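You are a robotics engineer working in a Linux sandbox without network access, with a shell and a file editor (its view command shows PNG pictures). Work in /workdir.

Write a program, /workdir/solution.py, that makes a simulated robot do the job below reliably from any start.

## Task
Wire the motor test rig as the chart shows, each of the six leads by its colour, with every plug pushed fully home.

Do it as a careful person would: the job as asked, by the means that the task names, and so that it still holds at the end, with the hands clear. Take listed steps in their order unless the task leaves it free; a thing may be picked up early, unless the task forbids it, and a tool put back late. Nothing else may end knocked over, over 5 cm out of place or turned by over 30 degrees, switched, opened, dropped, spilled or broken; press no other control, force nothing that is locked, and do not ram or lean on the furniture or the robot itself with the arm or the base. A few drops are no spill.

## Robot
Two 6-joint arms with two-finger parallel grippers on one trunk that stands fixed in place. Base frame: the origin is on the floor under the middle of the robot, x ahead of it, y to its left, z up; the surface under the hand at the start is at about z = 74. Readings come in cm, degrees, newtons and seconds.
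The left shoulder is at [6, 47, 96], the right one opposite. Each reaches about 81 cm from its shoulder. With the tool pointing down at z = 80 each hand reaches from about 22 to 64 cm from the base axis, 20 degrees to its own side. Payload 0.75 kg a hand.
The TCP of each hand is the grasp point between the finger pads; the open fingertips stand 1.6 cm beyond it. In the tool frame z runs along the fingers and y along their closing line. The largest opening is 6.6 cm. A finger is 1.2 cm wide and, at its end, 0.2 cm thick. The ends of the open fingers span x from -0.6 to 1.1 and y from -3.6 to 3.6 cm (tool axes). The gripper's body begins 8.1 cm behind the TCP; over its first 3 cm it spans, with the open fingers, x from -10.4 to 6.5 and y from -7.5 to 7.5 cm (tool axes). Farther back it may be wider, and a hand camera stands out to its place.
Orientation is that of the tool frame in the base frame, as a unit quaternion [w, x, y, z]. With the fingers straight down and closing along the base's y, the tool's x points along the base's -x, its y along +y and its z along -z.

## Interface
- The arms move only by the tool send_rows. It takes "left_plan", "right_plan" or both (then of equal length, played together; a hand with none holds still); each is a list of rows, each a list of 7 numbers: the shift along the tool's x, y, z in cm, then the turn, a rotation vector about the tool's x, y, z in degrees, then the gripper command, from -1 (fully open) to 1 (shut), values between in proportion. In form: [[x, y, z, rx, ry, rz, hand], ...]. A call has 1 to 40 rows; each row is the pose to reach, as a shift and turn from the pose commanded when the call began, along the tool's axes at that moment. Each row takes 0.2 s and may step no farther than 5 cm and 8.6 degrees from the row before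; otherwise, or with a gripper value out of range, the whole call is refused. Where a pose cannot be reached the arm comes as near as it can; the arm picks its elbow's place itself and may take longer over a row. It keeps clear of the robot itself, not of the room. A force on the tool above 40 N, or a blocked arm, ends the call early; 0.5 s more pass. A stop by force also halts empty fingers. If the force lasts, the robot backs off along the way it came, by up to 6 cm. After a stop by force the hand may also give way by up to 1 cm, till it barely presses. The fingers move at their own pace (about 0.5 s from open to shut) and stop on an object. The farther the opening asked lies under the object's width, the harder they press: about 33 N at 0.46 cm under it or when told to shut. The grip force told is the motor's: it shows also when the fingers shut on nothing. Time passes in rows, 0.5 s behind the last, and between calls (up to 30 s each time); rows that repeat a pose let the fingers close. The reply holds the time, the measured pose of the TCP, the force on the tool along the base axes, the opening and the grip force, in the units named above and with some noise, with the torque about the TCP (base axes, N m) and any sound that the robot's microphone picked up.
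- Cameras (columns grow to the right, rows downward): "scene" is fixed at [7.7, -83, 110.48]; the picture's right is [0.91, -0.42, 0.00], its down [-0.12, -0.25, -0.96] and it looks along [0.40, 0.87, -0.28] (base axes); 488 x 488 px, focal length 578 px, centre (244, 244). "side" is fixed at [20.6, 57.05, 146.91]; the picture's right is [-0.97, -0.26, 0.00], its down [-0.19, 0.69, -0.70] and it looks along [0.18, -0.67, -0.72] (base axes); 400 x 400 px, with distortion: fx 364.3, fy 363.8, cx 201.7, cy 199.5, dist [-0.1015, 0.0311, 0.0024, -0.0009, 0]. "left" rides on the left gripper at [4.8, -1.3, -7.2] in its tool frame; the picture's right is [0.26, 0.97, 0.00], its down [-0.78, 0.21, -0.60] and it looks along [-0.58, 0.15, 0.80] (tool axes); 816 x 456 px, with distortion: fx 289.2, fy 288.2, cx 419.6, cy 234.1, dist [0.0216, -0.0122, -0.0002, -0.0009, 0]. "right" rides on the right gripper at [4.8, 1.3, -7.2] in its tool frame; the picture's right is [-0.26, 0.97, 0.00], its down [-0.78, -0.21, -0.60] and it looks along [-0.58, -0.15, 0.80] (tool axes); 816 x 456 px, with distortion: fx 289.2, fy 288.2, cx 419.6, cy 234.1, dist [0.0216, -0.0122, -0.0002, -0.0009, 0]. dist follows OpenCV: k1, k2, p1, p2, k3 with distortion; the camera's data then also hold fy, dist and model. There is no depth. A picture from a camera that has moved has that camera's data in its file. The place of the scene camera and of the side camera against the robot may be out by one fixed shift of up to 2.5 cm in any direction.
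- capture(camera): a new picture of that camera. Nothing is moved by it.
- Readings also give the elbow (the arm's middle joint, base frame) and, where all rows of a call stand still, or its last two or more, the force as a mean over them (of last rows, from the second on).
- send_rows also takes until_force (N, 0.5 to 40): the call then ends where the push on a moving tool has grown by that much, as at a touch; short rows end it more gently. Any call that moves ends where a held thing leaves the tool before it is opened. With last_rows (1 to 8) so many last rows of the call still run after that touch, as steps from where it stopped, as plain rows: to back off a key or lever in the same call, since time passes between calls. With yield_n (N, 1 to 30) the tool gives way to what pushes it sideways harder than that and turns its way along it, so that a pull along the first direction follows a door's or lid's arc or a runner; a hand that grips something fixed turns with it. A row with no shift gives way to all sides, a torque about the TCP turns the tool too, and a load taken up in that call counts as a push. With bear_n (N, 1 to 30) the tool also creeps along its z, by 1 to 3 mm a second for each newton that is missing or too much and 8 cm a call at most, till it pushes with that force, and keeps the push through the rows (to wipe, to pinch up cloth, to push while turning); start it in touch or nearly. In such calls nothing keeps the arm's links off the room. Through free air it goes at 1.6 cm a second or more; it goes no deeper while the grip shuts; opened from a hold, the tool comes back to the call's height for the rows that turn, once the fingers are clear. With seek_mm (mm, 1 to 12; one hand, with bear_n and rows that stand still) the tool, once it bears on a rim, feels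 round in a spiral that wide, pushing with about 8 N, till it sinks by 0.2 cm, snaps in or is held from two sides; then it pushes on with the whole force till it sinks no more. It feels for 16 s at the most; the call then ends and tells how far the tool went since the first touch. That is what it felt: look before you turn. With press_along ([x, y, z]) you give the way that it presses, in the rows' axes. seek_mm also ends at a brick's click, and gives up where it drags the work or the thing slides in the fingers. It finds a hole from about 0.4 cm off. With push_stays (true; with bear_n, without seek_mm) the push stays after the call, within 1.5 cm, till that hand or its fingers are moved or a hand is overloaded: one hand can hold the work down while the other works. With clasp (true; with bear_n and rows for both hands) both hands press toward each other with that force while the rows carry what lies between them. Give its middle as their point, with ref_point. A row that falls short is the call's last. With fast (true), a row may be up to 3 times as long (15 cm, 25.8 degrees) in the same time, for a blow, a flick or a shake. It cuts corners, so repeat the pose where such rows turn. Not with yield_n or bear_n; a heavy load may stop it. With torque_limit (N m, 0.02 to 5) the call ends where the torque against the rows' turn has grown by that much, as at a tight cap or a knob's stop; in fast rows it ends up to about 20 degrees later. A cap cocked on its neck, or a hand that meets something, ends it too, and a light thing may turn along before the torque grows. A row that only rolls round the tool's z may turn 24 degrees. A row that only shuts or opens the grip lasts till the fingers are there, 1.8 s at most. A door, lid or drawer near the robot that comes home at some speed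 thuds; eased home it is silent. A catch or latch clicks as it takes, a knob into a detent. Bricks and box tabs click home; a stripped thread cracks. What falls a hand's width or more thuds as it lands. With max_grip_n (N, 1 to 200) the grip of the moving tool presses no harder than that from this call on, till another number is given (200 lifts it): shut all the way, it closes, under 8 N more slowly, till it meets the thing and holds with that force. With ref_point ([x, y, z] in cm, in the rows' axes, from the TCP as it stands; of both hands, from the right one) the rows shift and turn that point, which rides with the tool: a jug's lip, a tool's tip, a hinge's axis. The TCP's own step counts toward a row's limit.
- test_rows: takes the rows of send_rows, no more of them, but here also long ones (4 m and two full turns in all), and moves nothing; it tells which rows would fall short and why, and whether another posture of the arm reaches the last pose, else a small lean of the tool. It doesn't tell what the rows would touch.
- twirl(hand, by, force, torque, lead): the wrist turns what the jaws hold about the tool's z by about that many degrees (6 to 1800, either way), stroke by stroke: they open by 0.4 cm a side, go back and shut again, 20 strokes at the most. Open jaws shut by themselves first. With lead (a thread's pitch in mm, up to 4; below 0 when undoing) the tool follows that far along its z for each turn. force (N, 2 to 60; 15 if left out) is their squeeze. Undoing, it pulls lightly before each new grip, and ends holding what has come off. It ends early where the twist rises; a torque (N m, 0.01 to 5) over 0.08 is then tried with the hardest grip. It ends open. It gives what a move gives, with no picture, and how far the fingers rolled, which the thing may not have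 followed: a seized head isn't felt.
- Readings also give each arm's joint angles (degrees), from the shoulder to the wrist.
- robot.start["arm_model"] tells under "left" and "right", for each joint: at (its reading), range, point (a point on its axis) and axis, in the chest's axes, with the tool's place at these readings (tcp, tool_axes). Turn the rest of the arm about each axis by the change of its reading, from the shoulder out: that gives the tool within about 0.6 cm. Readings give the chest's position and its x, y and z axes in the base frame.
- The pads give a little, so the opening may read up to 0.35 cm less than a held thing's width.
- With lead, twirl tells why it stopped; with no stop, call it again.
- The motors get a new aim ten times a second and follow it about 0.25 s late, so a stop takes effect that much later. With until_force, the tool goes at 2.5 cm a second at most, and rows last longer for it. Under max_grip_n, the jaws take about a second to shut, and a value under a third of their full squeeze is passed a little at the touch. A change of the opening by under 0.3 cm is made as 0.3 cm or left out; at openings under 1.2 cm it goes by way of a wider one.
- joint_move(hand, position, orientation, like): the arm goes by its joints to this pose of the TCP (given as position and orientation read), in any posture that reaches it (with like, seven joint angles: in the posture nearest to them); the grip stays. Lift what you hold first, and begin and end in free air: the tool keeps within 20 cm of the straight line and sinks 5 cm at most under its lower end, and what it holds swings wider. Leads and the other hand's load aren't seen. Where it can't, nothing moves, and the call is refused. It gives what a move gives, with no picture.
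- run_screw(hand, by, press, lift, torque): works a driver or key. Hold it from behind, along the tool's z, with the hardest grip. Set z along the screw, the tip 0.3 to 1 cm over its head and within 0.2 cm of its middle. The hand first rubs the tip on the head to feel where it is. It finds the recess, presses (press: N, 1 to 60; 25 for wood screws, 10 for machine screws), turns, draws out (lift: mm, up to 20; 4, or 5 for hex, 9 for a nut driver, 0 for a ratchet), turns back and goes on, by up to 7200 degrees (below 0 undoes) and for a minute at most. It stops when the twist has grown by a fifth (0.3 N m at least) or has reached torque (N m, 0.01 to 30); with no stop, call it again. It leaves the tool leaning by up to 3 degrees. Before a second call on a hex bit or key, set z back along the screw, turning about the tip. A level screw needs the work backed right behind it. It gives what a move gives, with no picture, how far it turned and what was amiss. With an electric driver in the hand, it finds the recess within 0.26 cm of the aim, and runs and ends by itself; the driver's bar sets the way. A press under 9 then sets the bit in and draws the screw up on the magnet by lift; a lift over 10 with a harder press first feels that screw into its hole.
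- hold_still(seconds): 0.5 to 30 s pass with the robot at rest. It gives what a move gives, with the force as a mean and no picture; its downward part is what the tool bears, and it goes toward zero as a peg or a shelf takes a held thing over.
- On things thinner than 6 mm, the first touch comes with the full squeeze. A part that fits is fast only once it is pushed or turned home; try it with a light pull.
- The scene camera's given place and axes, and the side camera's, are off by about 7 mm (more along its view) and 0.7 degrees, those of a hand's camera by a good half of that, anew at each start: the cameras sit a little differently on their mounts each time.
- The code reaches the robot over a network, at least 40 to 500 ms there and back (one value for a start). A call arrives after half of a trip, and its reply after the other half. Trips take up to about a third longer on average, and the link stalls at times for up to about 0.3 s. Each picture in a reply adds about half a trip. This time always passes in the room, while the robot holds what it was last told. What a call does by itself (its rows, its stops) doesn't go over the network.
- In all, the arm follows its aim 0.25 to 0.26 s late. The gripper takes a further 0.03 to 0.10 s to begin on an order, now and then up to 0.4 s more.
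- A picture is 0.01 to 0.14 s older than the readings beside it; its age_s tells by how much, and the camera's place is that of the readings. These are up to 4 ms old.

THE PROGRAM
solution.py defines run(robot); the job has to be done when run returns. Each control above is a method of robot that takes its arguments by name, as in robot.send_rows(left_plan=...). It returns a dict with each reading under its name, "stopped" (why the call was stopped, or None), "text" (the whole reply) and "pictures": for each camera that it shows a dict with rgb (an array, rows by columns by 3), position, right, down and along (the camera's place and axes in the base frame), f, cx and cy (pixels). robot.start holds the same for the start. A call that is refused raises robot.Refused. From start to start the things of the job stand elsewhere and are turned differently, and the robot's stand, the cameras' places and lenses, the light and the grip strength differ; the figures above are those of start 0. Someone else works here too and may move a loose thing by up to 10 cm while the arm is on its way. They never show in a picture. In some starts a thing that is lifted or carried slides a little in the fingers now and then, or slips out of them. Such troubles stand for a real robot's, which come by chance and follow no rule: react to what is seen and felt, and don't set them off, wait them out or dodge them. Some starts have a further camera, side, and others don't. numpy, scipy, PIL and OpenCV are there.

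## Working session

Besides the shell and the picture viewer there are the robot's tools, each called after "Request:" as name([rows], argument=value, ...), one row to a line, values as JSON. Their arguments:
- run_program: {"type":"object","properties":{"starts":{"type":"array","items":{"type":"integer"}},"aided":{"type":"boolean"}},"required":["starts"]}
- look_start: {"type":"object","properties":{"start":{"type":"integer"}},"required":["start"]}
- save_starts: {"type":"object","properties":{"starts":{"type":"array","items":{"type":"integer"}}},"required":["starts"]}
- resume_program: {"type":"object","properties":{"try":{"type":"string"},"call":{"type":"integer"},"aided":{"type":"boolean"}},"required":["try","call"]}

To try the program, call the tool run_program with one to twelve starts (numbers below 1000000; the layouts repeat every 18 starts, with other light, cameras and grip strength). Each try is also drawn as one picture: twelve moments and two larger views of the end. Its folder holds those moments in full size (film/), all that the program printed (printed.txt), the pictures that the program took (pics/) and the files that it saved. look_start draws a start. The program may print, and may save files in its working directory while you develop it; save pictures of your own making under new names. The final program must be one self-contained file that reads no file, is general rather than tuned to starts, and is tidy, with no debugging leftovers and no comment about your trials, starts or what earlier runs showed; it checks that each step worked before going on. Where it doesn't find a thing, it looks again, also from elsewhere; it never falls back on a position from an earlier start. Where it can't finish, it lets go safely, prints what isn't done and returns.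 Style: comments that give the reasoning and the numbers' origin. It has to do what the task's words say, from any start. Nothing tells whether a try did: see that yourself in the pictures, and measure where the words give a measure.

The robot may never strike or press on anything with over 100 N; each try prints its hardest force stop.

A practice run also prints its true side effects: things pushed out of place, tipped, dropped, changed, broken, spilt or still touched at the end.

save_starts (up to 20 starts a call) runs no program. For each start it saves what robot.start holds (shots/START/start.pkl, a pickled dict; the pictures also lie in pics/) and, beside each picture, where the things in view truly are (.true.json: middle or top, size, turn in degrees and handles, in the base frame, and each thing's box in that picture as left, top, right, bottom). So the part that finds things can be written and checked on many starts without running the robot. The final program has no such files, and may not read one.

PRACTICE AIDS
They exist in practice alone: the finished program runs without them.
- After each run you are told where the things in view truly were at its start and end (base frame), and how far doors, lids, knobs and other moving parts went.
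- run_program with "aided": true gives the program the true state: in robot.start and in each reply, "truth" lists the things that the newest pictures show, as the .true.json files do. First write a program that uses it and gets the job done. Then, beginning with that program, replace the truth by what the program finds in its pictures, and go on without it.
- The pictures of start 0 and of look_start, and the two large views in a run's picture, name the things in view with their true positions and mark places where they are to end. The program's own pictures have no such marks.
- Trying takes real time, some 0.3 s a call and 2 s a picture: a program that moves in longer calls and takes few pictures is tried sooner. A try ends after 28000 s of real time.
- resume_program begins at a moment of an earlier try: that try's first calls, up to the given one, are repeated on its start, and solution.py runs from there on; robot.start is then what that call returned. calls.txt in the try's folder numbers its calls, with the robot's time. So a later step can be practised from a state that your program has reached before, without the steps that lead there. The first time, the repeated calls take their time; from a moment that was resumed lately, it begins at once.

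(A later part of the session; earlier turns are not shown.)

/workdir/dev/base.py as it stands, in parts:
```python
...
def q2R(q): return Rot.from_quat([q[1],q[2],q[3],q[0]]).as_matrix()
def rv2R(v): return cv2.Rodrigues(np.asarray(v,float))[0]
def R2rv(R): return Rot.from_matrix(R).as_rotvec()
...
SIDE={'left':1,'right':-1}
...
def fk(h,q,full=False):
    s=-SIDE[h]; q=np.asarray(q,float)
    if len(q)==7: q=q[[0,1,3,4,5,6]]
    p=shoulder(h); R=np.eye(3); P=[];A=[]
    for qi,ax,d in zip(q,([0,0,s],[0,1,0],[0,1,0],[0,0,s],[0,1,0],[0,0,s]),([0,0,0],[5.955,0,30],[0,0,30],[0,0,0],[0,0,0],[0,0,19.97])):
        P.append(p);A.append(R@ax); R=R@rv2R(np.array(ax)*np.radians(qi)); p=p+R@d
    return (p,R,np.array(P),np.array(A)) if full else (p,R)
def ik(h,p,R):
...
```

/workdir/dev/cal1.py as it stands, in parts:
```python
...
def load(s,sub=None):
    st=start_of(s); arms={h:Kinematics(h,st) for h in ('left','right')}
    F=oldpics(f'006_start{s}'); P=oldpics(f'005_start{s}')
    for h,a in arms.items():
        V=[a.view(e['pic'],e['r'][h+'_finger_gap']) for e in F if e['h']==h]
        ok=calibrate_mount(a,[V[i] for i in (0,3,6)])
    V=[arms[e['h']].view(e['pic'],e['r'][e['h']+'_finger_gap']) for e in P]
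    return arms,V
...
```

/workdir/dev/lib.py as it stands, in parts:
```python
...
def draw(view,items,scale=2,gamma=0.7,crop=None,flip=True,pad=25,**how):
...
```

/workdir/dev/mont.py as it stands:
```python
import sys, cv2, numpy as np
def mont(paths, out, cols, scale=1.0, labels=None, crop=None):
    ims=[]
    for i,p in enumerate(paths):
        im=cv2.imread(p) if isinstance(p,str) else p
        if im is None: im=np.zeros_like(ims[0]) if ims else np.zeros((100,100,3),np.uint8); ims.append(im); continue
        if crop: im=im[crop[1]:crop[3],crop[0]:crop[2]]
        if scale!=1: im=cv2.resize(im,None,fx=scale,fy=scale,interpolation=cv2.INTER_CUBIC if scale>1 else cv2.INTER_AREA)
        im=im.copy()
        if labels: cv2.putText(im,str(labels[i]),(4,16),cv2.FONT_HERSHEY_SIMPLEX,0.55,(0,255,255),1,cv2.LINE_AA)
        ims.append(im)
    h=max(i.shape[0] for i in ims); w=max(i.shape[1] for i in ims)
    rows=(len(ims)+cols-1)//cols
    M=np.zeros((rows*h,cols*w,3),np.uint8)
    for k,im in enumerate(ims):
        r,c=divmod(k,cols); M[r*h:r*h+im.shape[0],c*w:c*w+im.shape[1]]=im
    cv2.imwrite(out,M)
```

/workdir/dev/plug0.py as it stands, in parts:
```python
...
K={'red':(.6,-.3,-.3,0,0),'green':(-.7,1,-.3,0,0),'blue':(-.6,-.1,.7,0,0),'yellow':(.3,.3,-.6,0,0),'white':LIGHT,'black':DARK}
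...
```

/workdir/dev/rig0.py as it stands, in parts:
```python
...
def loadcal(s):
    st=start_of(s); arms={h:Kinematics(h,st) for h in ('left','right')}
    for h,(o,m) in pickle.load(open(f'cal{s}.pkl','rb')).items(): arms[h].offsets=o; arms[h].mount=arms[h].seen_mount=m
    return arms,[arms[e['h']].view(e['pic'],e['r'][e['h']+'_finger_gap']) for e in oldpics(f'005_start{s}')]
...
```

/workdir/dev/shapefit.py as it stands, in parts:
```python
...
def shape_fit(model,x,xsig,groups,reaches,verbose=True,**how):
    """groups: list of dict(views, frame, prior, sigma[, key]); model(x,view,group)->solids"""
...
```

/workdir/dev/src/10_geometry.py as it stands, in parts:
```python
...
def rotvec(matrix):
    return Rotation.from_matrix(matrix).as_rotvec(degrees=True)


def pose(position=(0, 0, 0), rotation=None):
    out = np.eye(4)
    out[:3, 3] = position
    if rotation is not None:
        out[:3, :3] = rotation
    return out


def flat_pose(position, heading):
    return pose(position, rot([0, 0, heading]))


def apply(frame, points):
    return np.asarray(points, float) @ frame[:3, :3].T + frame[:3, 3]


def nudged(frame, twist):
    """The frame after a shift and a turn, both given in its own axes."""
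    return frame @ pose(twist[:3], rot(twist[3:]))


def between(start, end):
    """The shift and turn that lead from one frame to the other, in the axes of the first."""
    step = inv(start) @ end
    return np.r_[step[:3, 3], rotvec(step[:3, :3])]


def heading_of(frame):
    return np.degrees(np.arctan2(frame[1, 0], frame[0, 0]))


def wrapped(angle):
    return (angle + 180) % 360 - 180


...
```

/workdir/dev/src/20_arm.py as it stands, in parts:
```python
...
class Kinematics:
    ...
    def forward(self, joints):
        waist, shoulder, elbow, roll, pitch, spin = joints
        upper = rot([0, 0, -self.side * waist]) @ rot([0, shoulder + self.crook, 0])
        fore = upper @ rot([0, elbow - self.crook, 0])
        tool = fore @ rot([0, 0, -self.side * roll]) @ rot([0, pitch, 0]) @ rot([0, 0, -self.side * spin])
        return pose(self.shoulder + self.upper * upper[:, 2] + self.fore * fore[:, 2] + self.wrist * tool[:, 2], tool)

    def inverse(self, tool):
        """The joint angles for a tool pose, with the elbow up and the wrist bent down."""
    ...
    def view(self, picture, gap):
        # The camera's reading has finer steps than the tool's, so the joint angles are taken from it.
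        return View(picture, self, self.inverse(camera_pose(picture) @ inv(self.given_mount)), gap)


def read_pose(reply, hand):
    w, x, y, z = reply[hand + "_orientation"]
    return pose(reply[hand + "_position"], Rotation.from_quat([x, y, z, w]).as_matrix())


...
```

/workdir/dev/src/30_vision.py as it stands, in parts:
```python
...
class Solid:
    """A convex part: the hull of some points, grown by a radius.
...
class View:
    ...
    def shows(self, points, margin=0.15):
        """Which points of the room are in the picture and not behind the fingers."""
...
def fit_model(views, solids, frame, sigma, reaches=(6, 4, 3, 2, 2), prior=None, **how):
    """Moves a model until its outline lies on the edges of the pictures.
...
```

View /workdir/v/a.png

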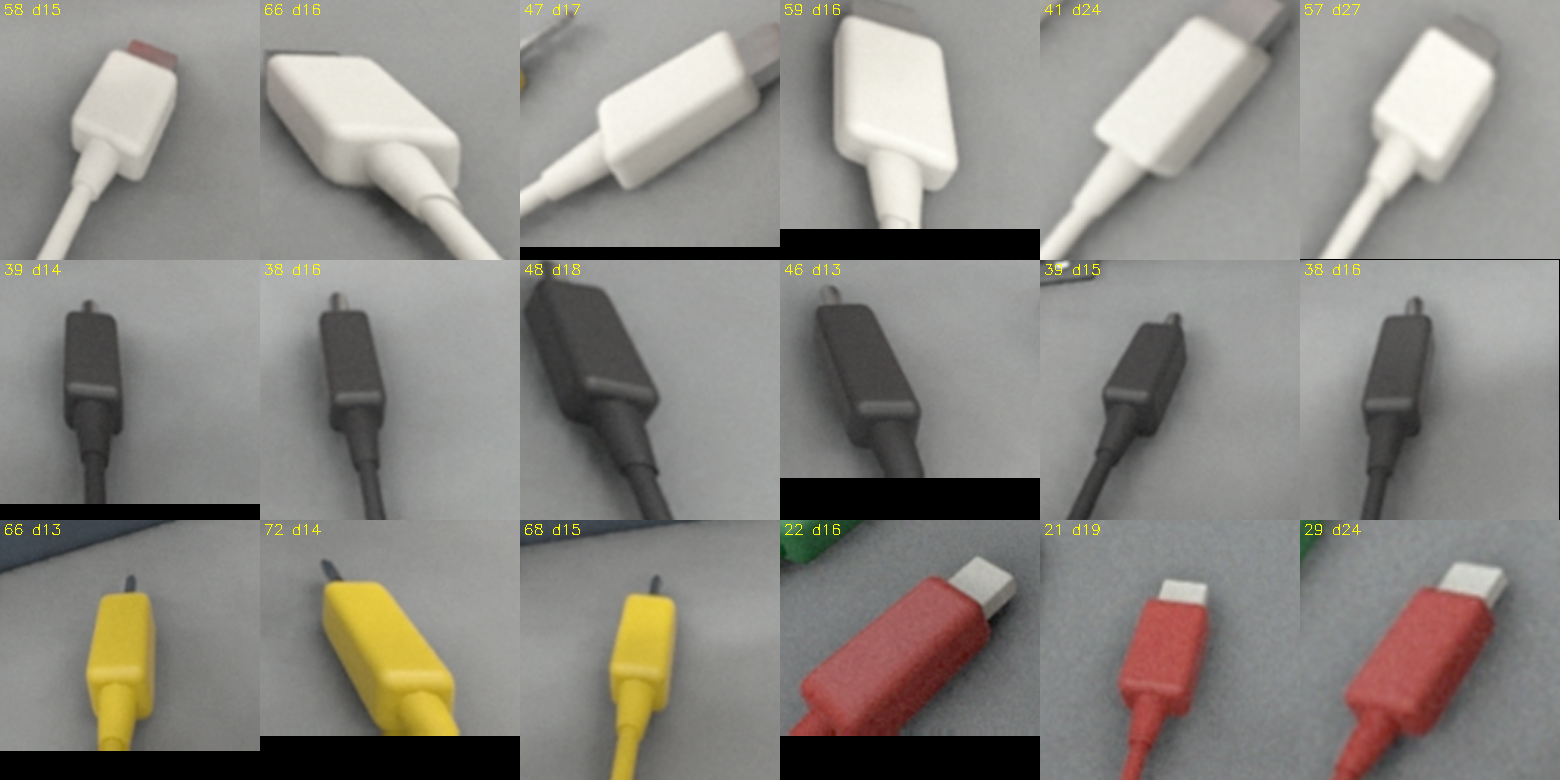

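```bash
cd /workdir/dev; export OMP_NUM_THREADS=1; cat > plug2.py <<'E'
from plug0 import *
T={'motor':(flatplug,[2.6,0.85,0.6,0.2,0.8,0.6,0.25,0.4,1.0,0.25],[('red',40.5,16.6,-103),('red',39.3,11.1,-103),('green',43.6,27.2,-94),('green',43.2,21.6,-94)],1.3+0.1,'left'),
   'yellow':(roundplug,[2.6,0.65,0.65,0.2,1.4,0.175,0.25,0.4,1.0,0.25],[('yellow',46.1,-9.4,-112),('yellow',43,-14.6,-108)],1.1,'right'),
   'white':(flatplug,[2.6,0.85,0.6,0.2,0.9,0.6,0.23,0.4,1.0,0.25],[('white',43.7,-20.1,-126),('white',40.4,-24.6,-126)],1.35,'right'),
   'black':(roundplug,[2.6,0.65,0.65,0.2,1.0,0.27,0.25,0.4,1.0,0.25],[('black',42.9,-39.4,-107),('black',44.6,-34.0,-107)],1.2,'right')}
arms,V=loadcal(0); ims=[]
for name,(f,x,ps,ahead,hand) in T.items():
    G=[]
    for c,px,py,yaw in ps:
        F=flat_pose([px,py,74.45],yaw+90)@pose([ahead,0,0]); m=F[:3,3]
        W=[v for v in V if v.shows(m[None])[0] and norm(v.camera[:3,3]-m)<24 and v.arm.hand==hand]
        S=f(x,K[c],None)
        fits=[fit_model(W,S,nudged(F,[dx,dy,0,0,0,0]),[1,1,.2,1,1,8],(12,8,5,3,2)) for dx in(-.6,0,.6) for dy in (-.6,0,.6,1.2)]
        b=max(fits,key=lambda f:f.share); print(c,len(W),round(b.share,2),between(F,b.frame))
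        G.append(dict(views=W,frame=b.frame,prior=b.frame,sigma=[1,1,0.3,3,3,5],c=c))
    mod=lambda x,v,g:f(x,K[g['c']],EDGE)
    x,s=shape_fit(mod,x,np.array([.2,.1,.1,.1,.3,.05,.05,.1,.2,.1]),G,[3,3,3,2,2,2],verbose=False)
    print(name,np.round(x,3).tolist(),'\n   ',np.round(s,3).tolist())
    for g in G:
        print('   ',len(g['views']),g['frame'][:3,3],rotvec(g['frame'][:3,:3]),np.median([fit_model([v],mod(x,v,g),g['frame'],[1e-3]*6,(2,)).share for v in g['views']]).round(2))
    g=G[-1]; W=sorted(g['views'],key=lambda v:norm(v.camera[:3,3]-g['frame'][:3,3]))
    for v in (W[0],W[len(W)*2//4]):
        im=draw(v,[(mod(x,v,g),g['frame'])],6,crop='auto',pad=6); k=min(400/im.shape[1],380/im.shape[0]); ims.append(cv2.resize(im,None,fx=k,fy=k,interpolation=cv2.INTER_AREA))
mont(ims[0::2]+ims[1::2],'../v/a.png',4)
E
python plug2.py
```

```text
red 12 0.81 [-0.41  0.59 -0.02 -0.57  0.1   0.67]
red 6 0.8 [-0.39  0.64  0.03 -0.35 -0.5   0.85]
green 14 0.75 [-0.39  0.67 -0.08 -1.18  0.02 -0.46]
green 17 0.73 [-0.35  0.68 -0.07 -0.91  0.63 -0.32]
motor [2.567, 0.835, 0.58, 0.215, 0.801, 0.588, 0.248, 0.414, 1.001, 0.267] 
    [0.011, 0.005, 0.011, 0.024, 0.007, 0.005, 0.007, 0.009, 0.013, 0.009]
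    12 [41.61 16.97 74.42] [ -1.25   0.65 -12.25] 0.91
    6 [40.44 11.5  74.43] [  0.17   0.25 -12.18] 0.9
    14 [44.66 27.82 74.37] [-1.27  0.17 -3.89] 0.86
    17 [44.29 22.21 74.41] [-1.3   0.23 -4.28] 0.88
yellow 22 0.71 [-0.    0.7  -0.06  0.03  1.12  0.89]
yellow 18 0.73 [ 0.15  0.69 -0.03 -0.38  0.56  0.82]
yellow [2.571, 0.638, 0.632, 0.227, 1.275, 0.156, 0.25, 0.417, 1.037, 0.266] 
    [0.016, 0.005, 0.01, 0.024, 0.014, 0.005, 0.05, 0.008, 0.016, 0.007]
    22 [47.39 -9.16 74.42] [  0.29   0.74 -21.04] 0.77
    18 [ 44.43 -14.33  74.43] [ -1.5    0.53 -17.07] 0.81
white 15 0.72 [ 0.06  0.78 -0.07  0.16 -0.06  0.39]
white 6 0.79 [ 0.16  0.77 -0.07 -0.31  0.19  0.29]
white [2.558, 0.844, 0.592, 0.211, 0.836, 0.6, 0.224, 0.406, 0.986, 0.296] 
    [0.018, 0.007, 0.013, 0.032, 0.015, 0.01, 0.014, 0.009, 0.019, 0.008]
    15 [ 45.3  -20.3   74.39] [  0.59  -0.05 -35.48] 0.73
    6 [ 42.07 -24.85  74.41] [  0.18   0.1  -35.25] 0.82
black 9 0.63 [ 0.63  0.84 -0.03 -0.32 -0.03  1.11]
black 15 0.63 [ 0.5   0.73 -0.05  0.3   0.24  0.67]
black [2.567, 0.628, 0.654, 0.246, 0.846, 0.239, 0.25, 0.435, 1.036, 0.268] 
    [0.023, 0.006, 0.014, 0.032, 0.017, 0.009, 0.05, 0.012, 0.021, 0.009]
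    9 [ 44.94 -39.18  74.37] [ -0.18   0.42 -16.22] 0.73
    15 [ 46.46 -33.79  74.41] [ -1.46   0.66 -16.11] 0.73
```

View /workdir/v/a.png

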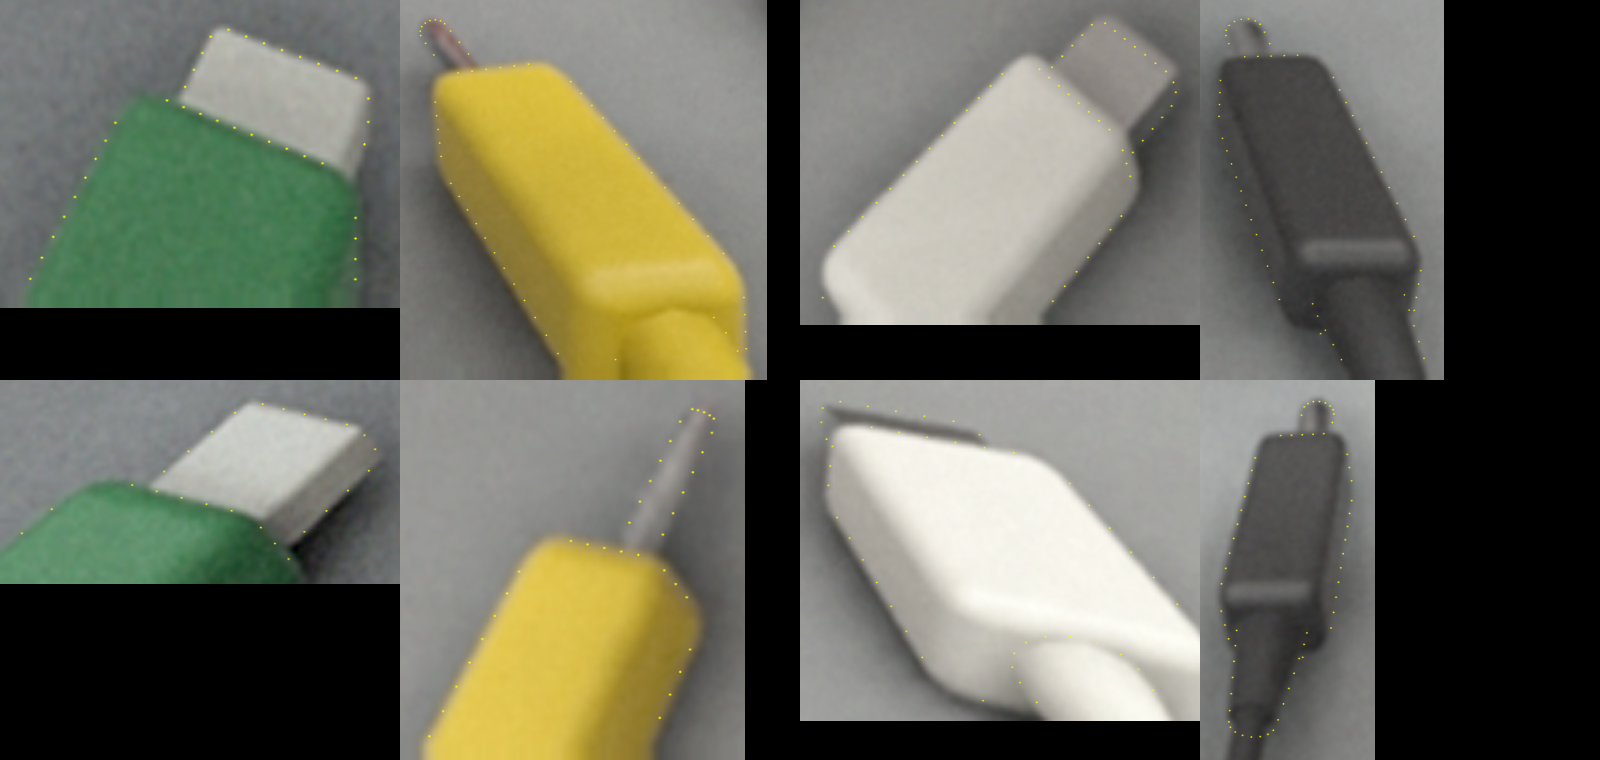

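```bash
cd /workdir; grep -v hold runs/006_start0/fric.txt | sed -n 10,44p | cut -c1-150; grep hold runs/006_start0/fric.txt; tail -22 runs/006_start9/fric.txt | cut -c1-150; python - <<'E'
import pickle
L=pickle.load(open('/workdir/runs/006_start0/log.pkl','rb'))
print([e for e in L if e['kind']=='move'][-1]['r']['text'])
E
```

```text
left 1 27.4 [ 0.06 -0.27  0.53  0.7   0.23 -0.14] [-0.19 -0.52  0.28  0.45 -0.02 -0.39] [-4.8, 6.4, 1.6]
left 2 28.4 [ 0.32 -0.06  0.51  0.84  0.31  0.18] [-0.18 -0.56  0.01  0.34 -0.19 -0.32] [-1.5, 3.3, 1.4]
left 3 29.4 [0.57 0.38 0.49 1.21 1.   0.22] [-0.18 -0.37 -0.26  0.46  0.25 -0.53] [-2.6, 4.7, 1.5]
left 4 30.3 [0.71 0.52 0.57 1.35 1.01 0.57] [-0.29 -0.48 -0.43  0.35  0.01 -0.43] [0.7, -1.4, 3.0]
left 5 31.2 [1.16 0.86 0.63 1.36 1.34 1.15] [-0.09 -0.39 -0.62  0.11  0.09 -0.1 ] [0.6, -1.8, 1.9]
left 6 32.1 [1.18 1.14 0.78 1.93 1.56 0.86] [-0.32 -0.36 -0.72  0.43  0.06 -0.64] [0.8, -0.3, 1.4]
left 7 33.0 [1.62 1.25 1.57 1.82 1.57 1.6 ] [-0.13 -0.5  -0.18  0.07 -0.18 -0.15] [0.6, 0.7, 2.5]
left 8 33.9 [1.83 1.57 1.46 2.11 1.85 1.48] [-0.17 -0.43 -0.54  0.11 -0.15 -0.52] [0.0, -0.6, 1.7]
left 7 34.8 [1.87 1.61 1.52 2.17 1.96 1.6 ] [ 0.12 -0.14 -0.23  0.42  0.21 -0.15] [-0.5, 1.0, 1.1]
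left 6 35.7 [1.62 1.62 1.46 2.23 1.72 1.24] [ 0.12  0.12 -0.04  0.73  0.22 -0.26] [-0.2, -0.1, 1.0]
left 5 36.6 [1.49 1.63 1.3  1.72 1.64 1.18] [ 0.24  0.38  0.05  0.47  0.39 -0.07] [-0.8, 0.6, 0.1]
left 4 37.5 [1.11 1.63 1.09 1.83 1.62 0.32] [ 0.11  0.63  0.09  0.83  0.62 -0.68] [-1.9, 2.1, -1.5]
left 3 38.4 [0.9  1.62 0.91 1.3  1.05 0.68] [ 0.15  0.87  0.16  0.55  0.3  -0.07] [-0.8, 2.7, -1.5]
left 2 39.3 [0.64 1.55 0.7  1.18 0.89 0.11] [ 0.14  1.05  0.2   0.68  0.39 -0.39] [-1.0, 0.9, -1.9]
left 1 40.2 [ 0.41  1.57  0.24  1.19  0.86 -0.23] [ 0.16  1.32 -0.01  0.94  0.61 -0.48] [-0.8, 0.2, -3.0]
left 0 41.1 [ 0.05  1.5   0.09  0.97  0.35 -0.72] [ 0.05  1.5   0.09  0.97  0.35 -0.72] [1.0, -1.4, -3.3]
left -1 42.2 [-0.1   1.4  -0.2   0.46  0.21 -0.37] [ 0.15  1.65  0.05  0.71  0.46 -0.12] [1.3, -2.2, -3.9]
left -2 43.1 [-0.39  0.99 -0.33  0.17 -0.24 -0.73] [ 0.11  1.49  0.17  0.67  0.26 -0.23] [1.5, -3.8, -3.8]
left -3 44.0 [-0.54  1.01 -1.01 -0.18 -0.18 -0.98] [ 0.21  1.76 -0.26  0.57  0.57 -0.23] [1.1, -2.3, -3.2]
left -4 44.9 [-0.83  0.81 -1.3  -0.1  -0.23 -1.44] [ 0.17  1.81 -0.3   0.9   0.77 -0.44] [-0.3, 0.3, -3.2]
left -5 45.8 [-1.11  0.29 -1.16 -0.6  -0.98 -1.63] [ 0.14  1.54  0.09  0.65  0.27 -0.38] [2.4, -3.4, -4.1]
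left -6 46.8 [-1.26  0.14 -1.27 -0.85 -1.11 -1.53] [ 0.24  1.64  0.23  0.65  0.39 -0.03] [1.2, -0.9, -4.4]
left -7 47.6 [-1.57 -0.26 -1.42 -1.   -1.51 -2.13] [ 0.18  1.49  0.33  0.75  0.24 -0.38] [0.0, -1.1, -4.1]
left -8 48.6 [-1.81 -0.27 -2.06 -1.14 -1.43 -2.35] [ 0.19  1.73 -0.06  0.86  0.57 -0.35] [1.4, -0.6, -4.5]
left -7 49.5 [-1.81 -0.34 -1.95 -1.43 -1.76 -1.82] [-0.06  1.41 -0.2   0.32 -0.01 -0.07] [5.0, -7.0, -3.8]
left -6 50.4 [-1.63 -0.34 -2.04 -1.14 -1.36 -1.73] [-0.13  1.16 -0.54  0.36  0.14 -0.23] [3.6, -4.3, -3.1]
left -5 51.3 [-1.42 -0.39 -1.71 -0.78 -1.14 -1.74] [-0.17  0.86 -0.46  0.47  0.11 -0.49] [0.7, 0.0, -1.5]
left -4 52.2 [-1.22 -0.25 -1.85 -0.7  -0.74 -1.24] [-0.22  0.75 -0.85  0.3   0.26 -0.24] [2.5, -5.6, -0.8]
left -3 53.1 [-0.93 -0.26 -1.79 -0.23 -0.27 -1.25] [-0.18  0.49 -1.04  0.52  0.48 -0.5 ] [1.5, -1.2, 0.2]
left -2 54.0 [-0.7  -0.3  -1.07 -0.35 -0.51 -0.68] [-0.2   0.2  -0.57  0.15 -0.01 -0.18] [2.5, -2.6, 0.6]
left -1 54.9 [-0.53 -0.35 -0.7   0.35 -0.39 -0.78] [-0.28 -0.1  -0.45  0.6  -0.14 -0.53] [-0.7, 0.8, 0.2]
left 0 55.8 [-0.19 -0.28 -0.35  0.26 -0.04 -0.02] [-0.19 -0.28 -0.35  0.26 -0.04 -0.02] [1.6, -2.7, 1.5]
left 1 56.7 [ 0.06 -0.18 -0.26  0.5   0.35  0.13] [-0.19 -0.43 -0.51  0.25  0.1  -0.12] [0.3, -0.9, 1.7]
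left 2 57.6 [0.38 0.05 0.22 0.45 0.48 0.63] [-0.12 -0.45 -0.28 -0.05 -0.02  0.13] [0.7, -1.5, 2.9]
right -1 6.6
left hold 2 [-0.12 -0.37 -0.3   0.08  0.07  0.04] [0.4, -1.1, 2.2]
left hold 5 [-0.09 -0.23 -0.32  0.59  0.21 -0.14] [-2.4, 4.3, 1.4]
left hold 10 [-0.1  -0.09 -0.29  0.48  0.15 -0.14] [-1.3, 1.6, 1.5]
right hold 2 [ 0.02  0.65  0.01 -0.11  0.17  0.09] [0.1, 0.7, -1.0]
right hold 5 [-0.01  0.71 -0.2  -0.03  0.26 -0.06] [1.1, 1.7, -0.2]
right hold 10 [-0.01  0.58 -0.13 -0.11  0.18  0.  ] [1.3, 1.2, 0.1]
right 0.6 1.3
right 0.8 0.6
right 1 0.0
right 3 91.0 [0.45 0.72 0.26 0.42 1.17 0.46] [-0.3  -0.03 -0.49 -0.33  0.42 -0.29] [-3.0, -4.5, 2.0]
right 6 91.8 [1.36 1.43 0.99 0.69 1.49 1.6 ] [-0.14 -0.07 -0.51 -0.81 -0.01  0.1 ] [-0.4, -0.9, 1.8]
right 6 92.6 [1.34 1.54 1.03 0.98 1.74 1.36] [-0.16  0.04 -0.47 -0.52  0.24 -0.14] [-2.8, -5.0, 0.1]
right 6 93.3 [1.34 1.55 1.03 0.98 1.73 1.37] [-0.16  0.05 -0.47 -0.52  0.23 -0.13] [-3.2, -3.9, 2.4]
right 6 94.1 [1.35 1.55 1.05 0.97 1.72 1.4 ] [-0.15  0.05 -0.45 -0.53  0.22 -0.1 ] [-2.4, -3.9, 1.5]
right 3 94.8 [0.72 1.67 0.67 0.61 1.76 0.54] [-0.03  0.92 -0.08 -0.14  1.01 -0.21] [-1.3, -1.7, -0.1]
right 0 95.6 [-0.    1.52  0.5  -0.2   0.5  -0.09] [-0.    1.52  0.5  -0.2   0.5  -0.09] [0.9, 2.1, -4.5]
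right 0 96.3 [-0.01  1.52  0.25 -0.19  0.56 -0.19] [-0.01  1.52  0.25 -0.19  0.56 -0.19] [1.2, 2.3, -3.9]
right 0 97.1 [-0.04  1.47  0.27 -0.14  0.46 -0.23] [-0.04  1.47  0.27 -0.14  0.46 -0.23] [1.0, 1.9, -3.7]
right 5 97.8 [1.26 1.44 1.49 0.24 1.01 1.58] [ 0.01  0.19  0.24 -1.01 -0.24  0.33] [0.9, 3.3, -1.1]
right -4 98.8 [-0.86  1.07 -1.56 -0.73  0.33 -1.24] [ 0.14  2.07 -0.56  0.27  1.33 -0.24] [0.9, 1.7, -2.8]
right 3 99.8 [ 0.7   1.02 -0.29  0.2   0.98  0.71] [-0.05  0.27 -1.04 -0.55  0.23 -0.04] [-0.2, -0.6, 1.5]
right -2 100.5 [-0.54  0.99 -0.8  -0.74  0.31 -0.61] [-0.04  1.49 -0.3  -0.24  0.81 -0.11] [-0.8, -1.7, -1.2]
right 1 101.4 [ 0.04  1.05 -0.69 -0.    0.66 -0.07] [-0.21  0.8  -0.94 -0.25  0.41 -0.32] [1.1, 2.9, 1.1]
right 0 102.2 [ 0.04  1.04 -0.59 -0.36  0.63 -0.29] [ 0.04  1.04 -0.59 -0.36  0.63 -0.29] [-1.2, -2.5, -0.8]
right 0 103.0 [ 0.04  1.07 -0.7  -0.17  0.71 -0.46] [ 0.04  1.07 -0.7  -0.17  0.71 -0.46] [-0.8, -1.8, -0.2]
right hold 2 [ 0.06  1.11 -0.83 -0.27  0.81 -0.31] [-0.3, 0.1, -1.0]
right hold 5 [ 0.01  0.98 -0.79 -0.17  0.63 -0.39] [-0.3, -1.1, -0.9]
right hold 10 [ 0.02  1.   -0.92 -0.26  0.74 -0.27] [1.0, 1.6, -0.2]
time_s: 120.0
left_position: [29.83, 39.99, 99.8]
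left_orientation: [-0.003, 0.001, 1.0, -0.008]
left_wrist_force: [1.6, -0.6, -0.5]
left_mean force: [0.74, -0.98, -0.19]
left_ft_torque: [0.0, -0.04, 0.0]
left_finger_gap: 6.6
left_gripper_force: 0.0
left_joint angles: [15.6, -19.4, 0.0, 121.9, 1.0, 77.6, 15.3]
left_elbow: [1.81, 48.18, 126.29]
right_position: [45.89, -3.21, 81.31]
right_orientation: [0.297, -0.001, 0.955, -0.007]
right_wrist_force: [0.0, 0.7, -1.0]
right_mean force: [-0.12, 0.31, -1.16]
right_ft_torque: [-0.09, 0.01, -0.06]
right_finger_gap: 6.6
right_gripper_force: 0.0
right_joint angles: [57.0, 47.3, 0.0, 71.0, -39.6, 49.2, 80.1]
right_elbow: [20.21, -25.09, 112.01]
right joints allow a turn about the tool's z of: [90.0, -250.0]
chest position: [-0.0, 0.01, 95.99]
chest axes: [[1.0, 0.0, 0.0], [0.0, 1.0, 0.0], [0.0, 0.0, 1.0]]
```

```bash
cd /workdir/dev; export OMP_NUM_THREADS=1; cat > fric1.py <<'E'
from base import *
import pickle
for run in ('005_start0','005_start9'):
    L=pickle.load(open(f'../runs/{run}/log.pkl','rb'))
    for h in SIDE:
        M=[e for e in L if e['kind']=='move' and e['h']==h and not e['r']['stopped']]
        rows=[]
        for a,b in zip(M,M[1:]):
            pa,Ra=a['cmd'];pb,Rb=b['cmd']
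            qc=ik(h,pb,Rb); rv=R2rv(Ra.T@Rb); qprev=ik(h,pa+(pb-pa)*0.93,Ra@rv2R(rv*0.93))
            qm=ik(h,np.array(b['r'][h+'_position']),q2R(b['r'][h+'_orientation']))
            p,R,P,A=fk(h,qc,True)
            com=p-10*R[:,2]; g=np.cross(com-P,[0,0,-1.]); g=(g*A).sum(1)
            rows.append((qm-qc,qc-qprev,g))
        lag,d,g=[np.array([r[k] for r in rows]) for k in range(3)]
        print(run,h,len(rows))
        for j in range(6):
            ok=np.abs(d[:,j])>0.15
            A=np.c_[np.ones(ok.sum()),g[ok,j],-np.sign(d[ok,j])]
            c=np.linalg.lstsq(A,lag[ok,j],rcond=None)[0]
            print('  ',j,ok.sum(),np.round(c,3).tolist(),'res',np.std(lag[ok,j]-A@c).round(2),'g',g[:,j].min().round(),g[:,j].max().round())
E
python fric1.py
```

```text
005_start0 left 37
   0 26 [0.011, 0.0, 0.072] res 0.16 g 0.0 0.0
   1 29 [-1.303, 0.035, 0.853] res 0.21 g 25.0 59.0
   2 34 [0.204, -0.009, 0.475] res 0.34 g 22.0 32.0
   3 36 [1.309, -0.294, 0.383] res 0.42 g -0.0 4.0
   4 35 [0.038, -0.001, 0.181] res 0.26 g -3.0 3.0
   5 32 [-0.426, -0.0, 0.09] res 0.49 g -0.0 0.0
005_start0 right 40
   0 34 [-0.03, 0.0, 0.064] res 0.13 g 0.0 0.0
   1 32 [-0.229, 0.014, 0.709] res 0.22 g 28.0 58.0
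   2 34 [-0.478, 0.012, 0.409] res 0.21 g 17.0 31.0
   3 40 [0.636, -0.195, 0.287] res 0.4 g -0.0 6.0
   4 36 [0.002, 0.062, 0.262] res 0.27 g -5.0 5.0
   5 38 [-0.243, -0.0, 0.176] res 0.4 g -0.0 0.0
005_start9 left 37
   0 26 [-0.048, 0.0, 0.061] res 0.19 g 0.0 0.0
   1 29 [-1.461, 0.034, 0.774] res 0.31 g 25.0 59.0
   2 34 [-0.01, 0.004, 0.374] res 0.48 g 22.0 32.0
   3 36 [1.211, -0.349, 0.354] res 0.54 g -0.0 4.0
   4 35 [-0.154, 0.005, 0.278] res 0.35 g -3.0 3.0
   5 32 [-0.215, -0.0, 0.17] res 0.69 g -0.0 0.0
005_start9 right 40
   0 34 [0.028, 0.0, 0.112] res 0.15 g 0.0 0.0
   1 32 [-0.595, 0.023, 0.705] res 0.3 g 28.0 58.0
   2 34 [-0.407, 0.009, 0.399] res 0.35 g 17.0 31.0
   3 40 [-0.102, -0.103, 0.328] res 0.53 g -0.0 6.0
   4 36 [0.183, 0.039, 0.228] res 0.29 g -5.0 5.0
   5 38 [0.121, -0.0, 0.371] res 0.45 g -0.0 0.0
```

```bash
cd /workdir; df -h . | tail -1; du -sh runs/*; ls runs/006_start0/pics | head -8; head -c 1200 runs/006_start0/calls.txt; python - <<'E'
import pickle,cv2,numpy as np,glob
L=pickle.load(open('/workdir/runs/006_start0/log.pkl','rb'))
p=[e for e in L if e['kind']=='pic'][0]['pic']
print({k:v for k,v in p.items() if k!='rgb'})
for f in sorted(glob.glob('/workdir/runs/006_start0/pics/*.png'))[:6]:
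    im=cv2.imread(f)[...,::-1]; print(f,im.shape==p['rgb'].shape and np.abs(im.astype(int)-p['rgb']).max())
st=pickle.load(open('/workdir/shots/0/start.pkl','rb')); print(st['arm_model']['left']['range'],st['arm_model']['right']['range'])
E
```

```text
/dev/vda        252G  1.9G   80G   3% /
1.5M	runs/002_start1
12M	runs/003_start0
129M	runs/005_start0
131M	runs/005_start9
34M	runs/006_start0
34M	runs/006_start9
000_left.json
000_left.png
000_right.json
000_right.png
000_scene.json
000_scene.png
000_side.json
000_side.png
1 2.0 s send_rows
2 5.0 s send_rows
3 6.7 s send_rows
4 8.0 s send_rows
5 8.2 s capture
6 9.8 s send_rows
7 10.0 s capture
8 11.4 s send_rows
9 11.6 s capture
10 13.0 s send_rows
11 13.2 s capture
12 14.8 s send_rows
13 15.0 s capture
14 16.6 s send_rows
15 16.8 s capture
16 18.4 s send_rows
17 18.6 s capture
18 20.2 s send_rows
19 20.4 s capture
20 22.0 s send_rows
21 22.2 s capture
22 23.8 s send_rows
23 26.5 s send_rows
24 27.4 s send_rows
25 28.4 s send_rows
26 29.4 s send_rows
27 30.3 s send_rows
28 31.2 s send_rows
29 32.1 s send_rows
30 33.0 s send_rows
31 33.9 s send_rows
32 34.8 s send_rows
33 35.7 s send_rows
34 36.6 s send_rows
35 37.5 s send_rows
36 38.4 s send_rows
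37 39.3 s send_rows
38 40.2 s send_rows
39 41.1 s send_rows
40 42.2 s send_rows
41 43.1 s send_rows
42 44.0 s send_rows
43 44.9 s send_rows
44 45.8 s send_rows
45 46.8 s send_rows
46 47.6 s send_rows
47 48.6 s send_rows
48 49.5 s send_rows
49 50.4 s send_rows
50 51.3 s send_rows
51 52.2 s send_rows
52 53.1 s send_rows
53 54.0 s send_rows
54 54.9 s send_rows
55 55.8 s send_rows
56 56.7 s send_rows
57 57.6 s send_rows
58 60.3 s hold_still
59 66.0 s hold_still
60 76.7 s hold_still
61 79.3 s send_rows
62 81.6 s {'position': array([41.85, 32.47, 88.51]), 'right': array([-0.2397,  0.9678,  0.0763]), 'down': array([0.9346, 0.2088, 0.288 ]), 'along': array([ 0.2629,  0.1404, -0.9546]), 'f': 289.2, 'cx': 419.6, 'cy': 234.1, 'fy': 288.2, 'dist': array([ 0.0216, -0.0122, -0.0002, -0.0009,  0.    ]), 'model': 'radial', 'age_s': 0.031}
/workdir/runs/006_start0/pics/000_left.png 178
/workdir/runs/006_start0/pics/000_right.png 222
/workdir/runs/006_start0/pics/000_scene.png False
/workdir/runs/006_start0/pics/000_side.png False
/workdir/runs/006_start0/pics/006_left.png 0
/workdir/runs/006_start0/pics/008_left.png 157
[[-175.0, 175.0], [-104.0, 70.0], [0.0, 0.0], [2.0, 178.0], [-175.0, 175.0], [-105.0, 126.0], [-175.0, 175.0]] [[-175.0, 175.0], [-104.0, 70.0], [0.0, 0.0], [2.0, 178.0], [-175.0, 175.0], [-105.0, 126.0], [-175.0, 175.0]]
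```

```bash
cd /workdir/dev; cat > src/45_models.py <<'E'
# ------------------------------------------------------------------ the things of the job
# All sizes were measured by fitting these shapes to calibrated pictures.

BODY = 2.6      # length of a plug's body; a plug's frame lies in the body's front face, with x towards the tip
RELIEF = 1.0    # length of the strain relief behind the body
SOCKET_HEIGHT = 3.9


class Lead(NamedTuple):
    name: str
    look: tuple     # how its colour stands out
    body: tuple     # half the width and half the height of a plug's body
    tip: tuple      # length and radius of a pin, or length, half width and half height of a tongue
    port: float     # its socket on the driver, to the left of the driver's middle
    device: str     # the unit that it goes to

    def solids(self):
        (wide, high), (length, *section) = self.body, self.tip
        # The metal tips mirror their surroundings, so their edges count for less.
        if len(section) == 1:
            tip = rod(0, [(-0.1, section[0]), (length - 0.05, section[0])], weight=0.5)
        else:
            tip = box((-0.1, length), (-section[0], section[0]), (-section[1], section[1]), 0.02)
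        return [box((0.02 - BODY, -0.01), (-wide, wide), (-high, high), 0.21, look=self.look), tip,
                rod(0, [(0.05 - BODY, 0.42), (-BODY - RELIEF, 0.27)], look=self.look),
                rod(0, [(0.05 - BODY - RELIEF, 0.2), (-BODY - RELIEF - 1, 0.2)], look=None)]


# The chart: each colour, its socket on the driver and the unit at its other end.
LEADS = [
    Lead("red", (0.6, -0.3, -0.3, 0, 0), (0.84, 0.59), (0.8, 0.59, 0.25), 9.0, "X motor"),
    Lead("green", (-0.7, 1.0, -0.3, 0, 0), (0.84, 0.59), (0.8, 0.59, 0.25), 5.4, "Y motor"),
    Lead("blue", (-0.6, -0.1, 0.7, 0, 0), (0.84, 0.59), (0.8, 0.59, 0.25), 1.8, "Z motor"),
    Lead("yellow", (0.3, 0.3, -0.6, 0, 0), (0.64, 0.64), (1.4, 0.17), -1.8, "probe"),
    Lead("white", LIGHT, (0.84, 0.59), (0.9, 0.6, 0.225), -5.4, "jog unit"),
    Lead("black", DARK, (0.64, 0.64), (0.9, 0.26), -9.0, "supply"),
]


def casing(depth, half_width, height, radius):
    """A unit's box and the tab by which it is screwed down; the frame lies at the foot of its front, x inward."""
    return [box((0, depth), (-half_width, half_width), (0, height), radius), box((-1.6, 0.1), (-1.2, 1.2), (0, 0.17))]


def mouth(y, *size, x=0.0, look=LINE):
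    """A socket's rim: round, with one size, or oblong, with two."""
    if len(size) == 1:
        return rod(0, [(x, size[0])], (0, y, SOCKET_HEIGHT), look=look)
    return box((x, x), (y - size[0], y + size[0]), (SOCKET_HEIGHT - size[1], SOCKET_HEIGHT + size[1]), look=look)


MOTOR = casing(5.5, 2.73, 2.54, 0.15) + [
    box((-0.045, 1.35), (-1.2, 1.2), (2.54, 5.05), 0.08, look=LIGHT), mouth(0, 0.685, 0.322, x=-0.045, look=DARK),
    box((1.85, 5.34), (-2.05, 2.05), (2.54, 7.38), 0.2)]
UNITS = {
    "Y motor": MOTOR, "X motor": MOTOR, "Z motor": MOTOR,
    "driver": casing(8.9, 11.42, 7.3, 0.15) + [mouth(y, 0.7, 0.34) for y in (9.0, 5.4, 1.8)]
    + [mouth(-1.8, 0.25), mouth(-5.4, 0.7, 0.32), mouth(-9.0, 0.354)],
    "probe": casing(5.0, 2.46, 6.85, 0.25) + [mouth(0, 0.26), rod(2, [(7.68, 1.69), (8.27, 1.69)], (2.55, 0, 0))],
    "jog unit": casing(8.0, 3.49, 6.93, 0.24) + [mouth(0, 0.7, 0.32), rod(2, [(6.93, 2.74), (7.19, 2.74)], (4.06, 0, 0)),
                                                 rod(2, [(7.19, 2.07), (8.69, 2.07)], (4.06, 0, 0))],
    "supply": casing(9.8, 3.92, 6.87, 0.2) + [mouth(0, 0.35)],
}
E
cat > src/50_motion.py <<'E'
# ------------------------------------------------------------------ moving an arm

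class Link:
    """The robot and its latest readings, which both arms share."""

    def __init__(self, robot):
        self.robot, self.reply = robot, robot.start


class Arm(Kinematics):
    """Moves the true tool, as against the read one, to poses in the base frame.

    Friction makes each joint trail its command by about PLAY degrees in the way it last moved, around a
    sag that gravity sets. The command is put ahead by that much, and the sag is learnt from each move.
    """

    PLAY = np.array([0.1, 0.78, 0.4, 0.3, 0.25, 0.2])

    def __init__(self, hand, link):
        super().__init__(hand, link.reply)
        self.link, self.grip = link, -1.0
        self.command = read_pose(link.reply, hand)
        self.sag = np.array([0, 0.4, -0.1, 0.2, 0.1, 0])

    def reading(self, name):
        return self.link.reply[f"{self.hand}_{name}"]

    @property
    def joints(self):
        return self.inverse(read_pose(self.link.reply, self.hand))

    @property
    def tool(self):
        return self.forward(self.joints + self.offsets)

    @property
    def gap(self):
        return self.reading("finger_gap")

    def look(self):
        return self.view(self.link.robot.capture(camera=self.hand)["pictures"][self.hand], self.gap)

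    def send(self, commands, grip, **options):
        """Plays commanded poses as rows, split so that no step is longer than a row may be."""
        steps = []
        for before, after in zip([self.command] + commands, commands):
            twist = between(before, after)
            parts = int(max(norm(twist[:3]) / 4.8, norm(twist[3:]) / 8.2)) + 1
            steps += [nudged(before, twist * (k + 1) / parts) for k in range(parts)]
        for first in range(0, len(steps), 40):
            rows = [[*map(float, between(self.command, step)), float(grip)] for step in steps[first:first + 40]]
            self.link.reply = self.link.robot.send_rows(**{self.hand + "_plan": rows}, **options)
            self.command, self.grip = steps[first + len(rows) - 1], grip
            if self.link.reply["stopped"]:
                self.command = read_pose(self.link.reply, self.hand)
                return False
        return True

    def move(self, *targets, gap=None, stride=3.5, rest=0, **options):
        """Goes through the poses on straight lines; tells whether it got there without a stop."""
        joints, commands = self.joints, []
        lead, travel = wrapped(self.inverse(self.command) - joints), np.zeros(6)
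        for before, after in zip((self.tool,) + targets, targets):
            twist = between(before, after)
            parts = int(max(norm(twist[:3]) / stride, norm(twist[3:]) / 7)) + 1
            for k in range(parts):
                step = wrapped(self.inverse(nudged(before, twist * (k + 1) / parts)) - self.offsets - joints)
                travel = np.where(step * travel > 0, travel + step, step)
                # A joint that has hardly anywhere to go keeps the lead that it has.
                lead = lead + (np.abs(travel) / 0.15).clip(0, 1) * (np.sign(step) * self.PLAY - self.sag - lead)
                joints = joints + step
                commands.append(self.forward(joints + lead))
        grip = self.grip if gap is None else 1 - gap / 3.3
        arrived = self.send(commands + commands[-1:] * rest, grip, **options)
        if arrived and not options:
            self.sag += np.where(np.abs(travel) > 0.15, 0.6, 0) * wrapped(self.joints - joints).clip(-1, 1)
        return arrived

    def settle(self, target, point=(0, 0, 0), within=(0.1, 0.1, 0.1), tries=5):
        """Corrects until a point that rides with the tool is where the target pose puts it, along the base's axes."""
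        for _ in range(tries):
            miss = apply(self.tool, point) - apply(target, point)
            if (np.abs(miss) < within).all() and norm(between(self.tool, target)[3:]) < 1.5:
                return True
            self.move(target)
        return False

    def set_gap(self, gap, **options):
        self.send([self.command], 1 - gap / 3.3, **options)
E
cat > rec.py <<'E'
import pickle
class Recorder:
    def __init__(s,robot):
        s._r=robot; s.start=robot.start; s.Refused=robot.Refused; s.n=0; s.f=open('rec.pkl','wb'); s.put('start',{},robot.start)
    def put(s,name,kw,r):
        r=dict(r); r['pictures']={c:{k:v for k,v in p.items() if k!='rgb'} for c,p in r.get('pictures',{}).items()}
        pickle.dump((name,kw,r),s.f); s.f.flush()
    def __getattr__(s,name):
        def f(**kw):
            r=getattr(s._r,name)(**kw); s.n+=1; s.put(name,kw,r); return r
        return f
def load(run,rgb=True):
    import glob,cv2,os
    d=glob.glob(f'/workdir/runs/{run}*')[0]; out=[]; f=open(d+'/rec.pkl','rb')
    while True:
        try: out.append(pickle.load(f))
        except EOFError: break
    return d,out
E
cat > ../solution.py <<'E'
import sys; sys.path.insert(0,'/workdir/dev')
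from lib import *
from rec import Recorder
LOG=open('log.txt','w')
def P(*a): print(*a,file=LOG,flush=True)
DOWN=np.diag([-1.,1,-1])
def tp(p,yaw=0,pitch=0): return pose(p,rot([0,0,yaw])@rot([0,-pitch,0])@DOWN)
def hold(pitch,at=-1.3):
    "tool pose in the plug frame"
    R=rot([0,-pitch,0])@DOWN; low=max((R@[x,0,1.67])[2]*-1 for x in(-.14,.86))
    return pose([at-(R@[0.35,0,1.2])[0],0,low-0.6+0.12],R)
def st(a,tag):
    r=a.link.reply; P(tag,r['time_s'],'stop',r['stopped'],'F',a.reading('wrist_force'),'gap',a.gap,a.reading('gripper_force'),'|',[l for l in r['text'].split('\n') if not l.startswith(('left','right','chest','time_s'))])
def run(robot):
    robot=Recorder(robot); link=Link(robot); L,R=Arm('left',link),Arm('right',link)
    for a in (L,R):
        a.offsets,a.mount=pickle.load(open('/workdir/dev/cal0.pkl','rb'))[a.hand]
    R.move(tp([30,-40,100]))
    a=L; lead=LEADS[0]; S=lead.solids(); G=hold(35); keep={}
    plug=flat_pose([41.61,16.97,74.42],-12.25); U=flat_pose([51.26,21.26,73.83],1.05)
    views=[]
    for p,yaw in (([44,17,82],10),([44,25,82],-10)):
        a.move(tp(p,yaw,35)); views.append(a.look())
    f=fit_model(views,MOTOR,U,[1,1,.5,.5,.5,3]); P('unit',f.share,f.count,between(U,f.frame),f.spread); U=f.frame
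    T=plug@G; a.move(pose([0,0,3])@T,gap=3.2); P('err',between(pose([0,0,3])@T,a.tool))
    v=a.look(); views.append(v); f=fit_model([v],S,plug,[.5,.5,.1,1,1,5],(12,8,5,3,2)); P('plug',f.share,f.count,between(plug,f.frame),f.spread); plug=f.frame
    T=flat_pose(plug[:3,3],heading_of(plug))@G
    a.move(pose([0,0,1])@T); P('err',a.tool[:3,3]-T[:3,3]); a.move(T); P('err',a.tool[:3,3]-T[:3,3])
    for k in range(2): a.move(T); P('err',a.tool[:3,3]-T[:3,3],between(T,a.tool)[3:])
    st(a,'down'); views.append(a.look())
    a.set_gap(0); st(a,'shut'); views.append(a.look()); H0=inv(a.tool)@plug
    a.move(pose([0,0,4])@T); st(a,'lift'); v=a.look(); views.append(v)
    f=fit_model([v],S,v.tool@H0,[.3,.2,.3,3,8,3],(12,8,5,3,2)); H=inv(v.tool)@f.frame; P('inhand',f.share,f.count,between(H0,H),f.spread)
    sock=U@pose([-0.045,0,3.9])
    def at(d): return sock@pose([d-lead.tip[0],0,0])@inv(H)
    tip=apply(H,[lead.tip[0],0,0])
    def where(): 
        t=inv(sock)@a.tool@H@pose([lead.tip[0],0,0]); return np.r_[t[:3,3],rotvec(t[:3,:3])]
    for d in (-3,-1.5,-0.6):
        a.move(at(d)); P(d,where()); a.move(at(d)); P(d,where()); v=a.look(); views.append(v)
        f=fit_model([v],S,v.tool@H,[.3,.2,.3,3,8,3],(5,3,2)); P('  inhand',f.share,f.count,between(v.tool@H,f.frame)); H=inv(v.tool)@f.frame
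        f=fit_model([v],MOTOR+[Solid(apply(inv(U)@v.tool@H,s.points),s.radius,None) for s in S],U,[.2,.2,.2,.3,.3,.5],(4,3,2)); P('  unit',f.share,f.count,between(U,f.frame),f.spread)
    for k in range(3): a.move(at(-0.4)); P(where())
    st(a,'ready')
    a.move(at(0.5),stride=0.2,until_force=8); st(a,'touch'); P(where()); views.append(a.look())
    along=a.tool[:3,:3].T@sock[:3,0]
    a.send([a.command]*3,1,bear_n=25,press_along=list(along),seek_mm=3); st(a,'seek'); P(where()); views.append(a.look())
    P(link.reply['text'])
    a.command=read_pose(link.reply,a.hand); a.set_gap(2.8); st(a,'open'); P(where()); views.append(a.look())
    a.move(pose([-1,0,3])@a.tool); views.append(a.look())
    ims=[draw(v,[],2,crop=(270,130,570,360)) for v in views]; mont(ims,'m.png',3,scale=0.8)
E
```

```text
(no output)
```

Request:
run_program(starts=[0])

```text
start 0: the program ran to its end; ended at 47 s after 36 calls; force stops 0; side effects: none; picture: runs/007_start0/film.png
truly, at the start (base frame, cm): red lead middle [28.5, 16.4, 74.3]; red plug middle [40.5, 16.6, 74.6], turned -103.0 degrees; red plug middle [39.3, 11.1, 74.6], turned -103.0 degrees; green lead middle [31.8, 25.3, 74.3]; green plug middle [43.6, 27.2, 74.6], turned -94.0 degrees; green plug middle [43.2, 21.6, 74.6], turned -94.0 degrees; blue lead middle [34.4, -3.6, 74.5]; blue plug middle [43.2, 4.6, 74.6], turned -64.0 degrees; blue plug middle [45.7, -0.1, 74.6], turned -57.0 degrees; yellow lead middle [33.6, -7.5, 74.5]; yellow plug middle [46.1, -9.4, 74.6], turned -112.0 degrees; yellow plug middle [43.0, -14.6, 74.6], turned -108.0 degrees; white lead middle [32.7, -15.5, 74.3]; white plug middle [43.7, -20.1, 74.6], turned -126.0 degrees; white plug middle [40.4, -24.6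, 74.6], turned -126.0 degrees; black lead middle [32.4, -33.3, 74.3]
truly, at the end (base frame, cm): red lead middle [35.6, 21.3, 75.3]; red plug middle [50.1, 20.5, 78.0], turned -90.0 degrees; red plug middle [39.6, 10.8, 74.6], turned -123.0 degrees; green lead middle [31.8, 25.3, 74.3]; green plug middle [43.6, 27.2, 74.6], turned -94.0 degrees; green plug middle [43.2, 21.6, 74.6], turned -94.0 degrees; blue lead middle [34.4, -3.6, 74.5]; blue plug middle [43.2, 4.6, 74.6], turned -64.0 degrees; blue plug middle [45.7, -0.1, 74.6], turned -57.0 degrees; yellow lead middle [33.6, -7.5, 74.5]; yellow plug middle [46.1, -9.4, 74.6], turned -112.0 degrees; yellow plug middle [43.0, -14.6, 74.6], turned -108.0 degrees; white lead middle [32.7, -15.5, 74.3]; white plug middle [43.7, -20.1, 74.6], turned -126.0 degrees; white plug middle [40.4, -24.6, 74.6], turned -126.0 degrees; black lead middle [32.4, -33.3, 74.3]
```

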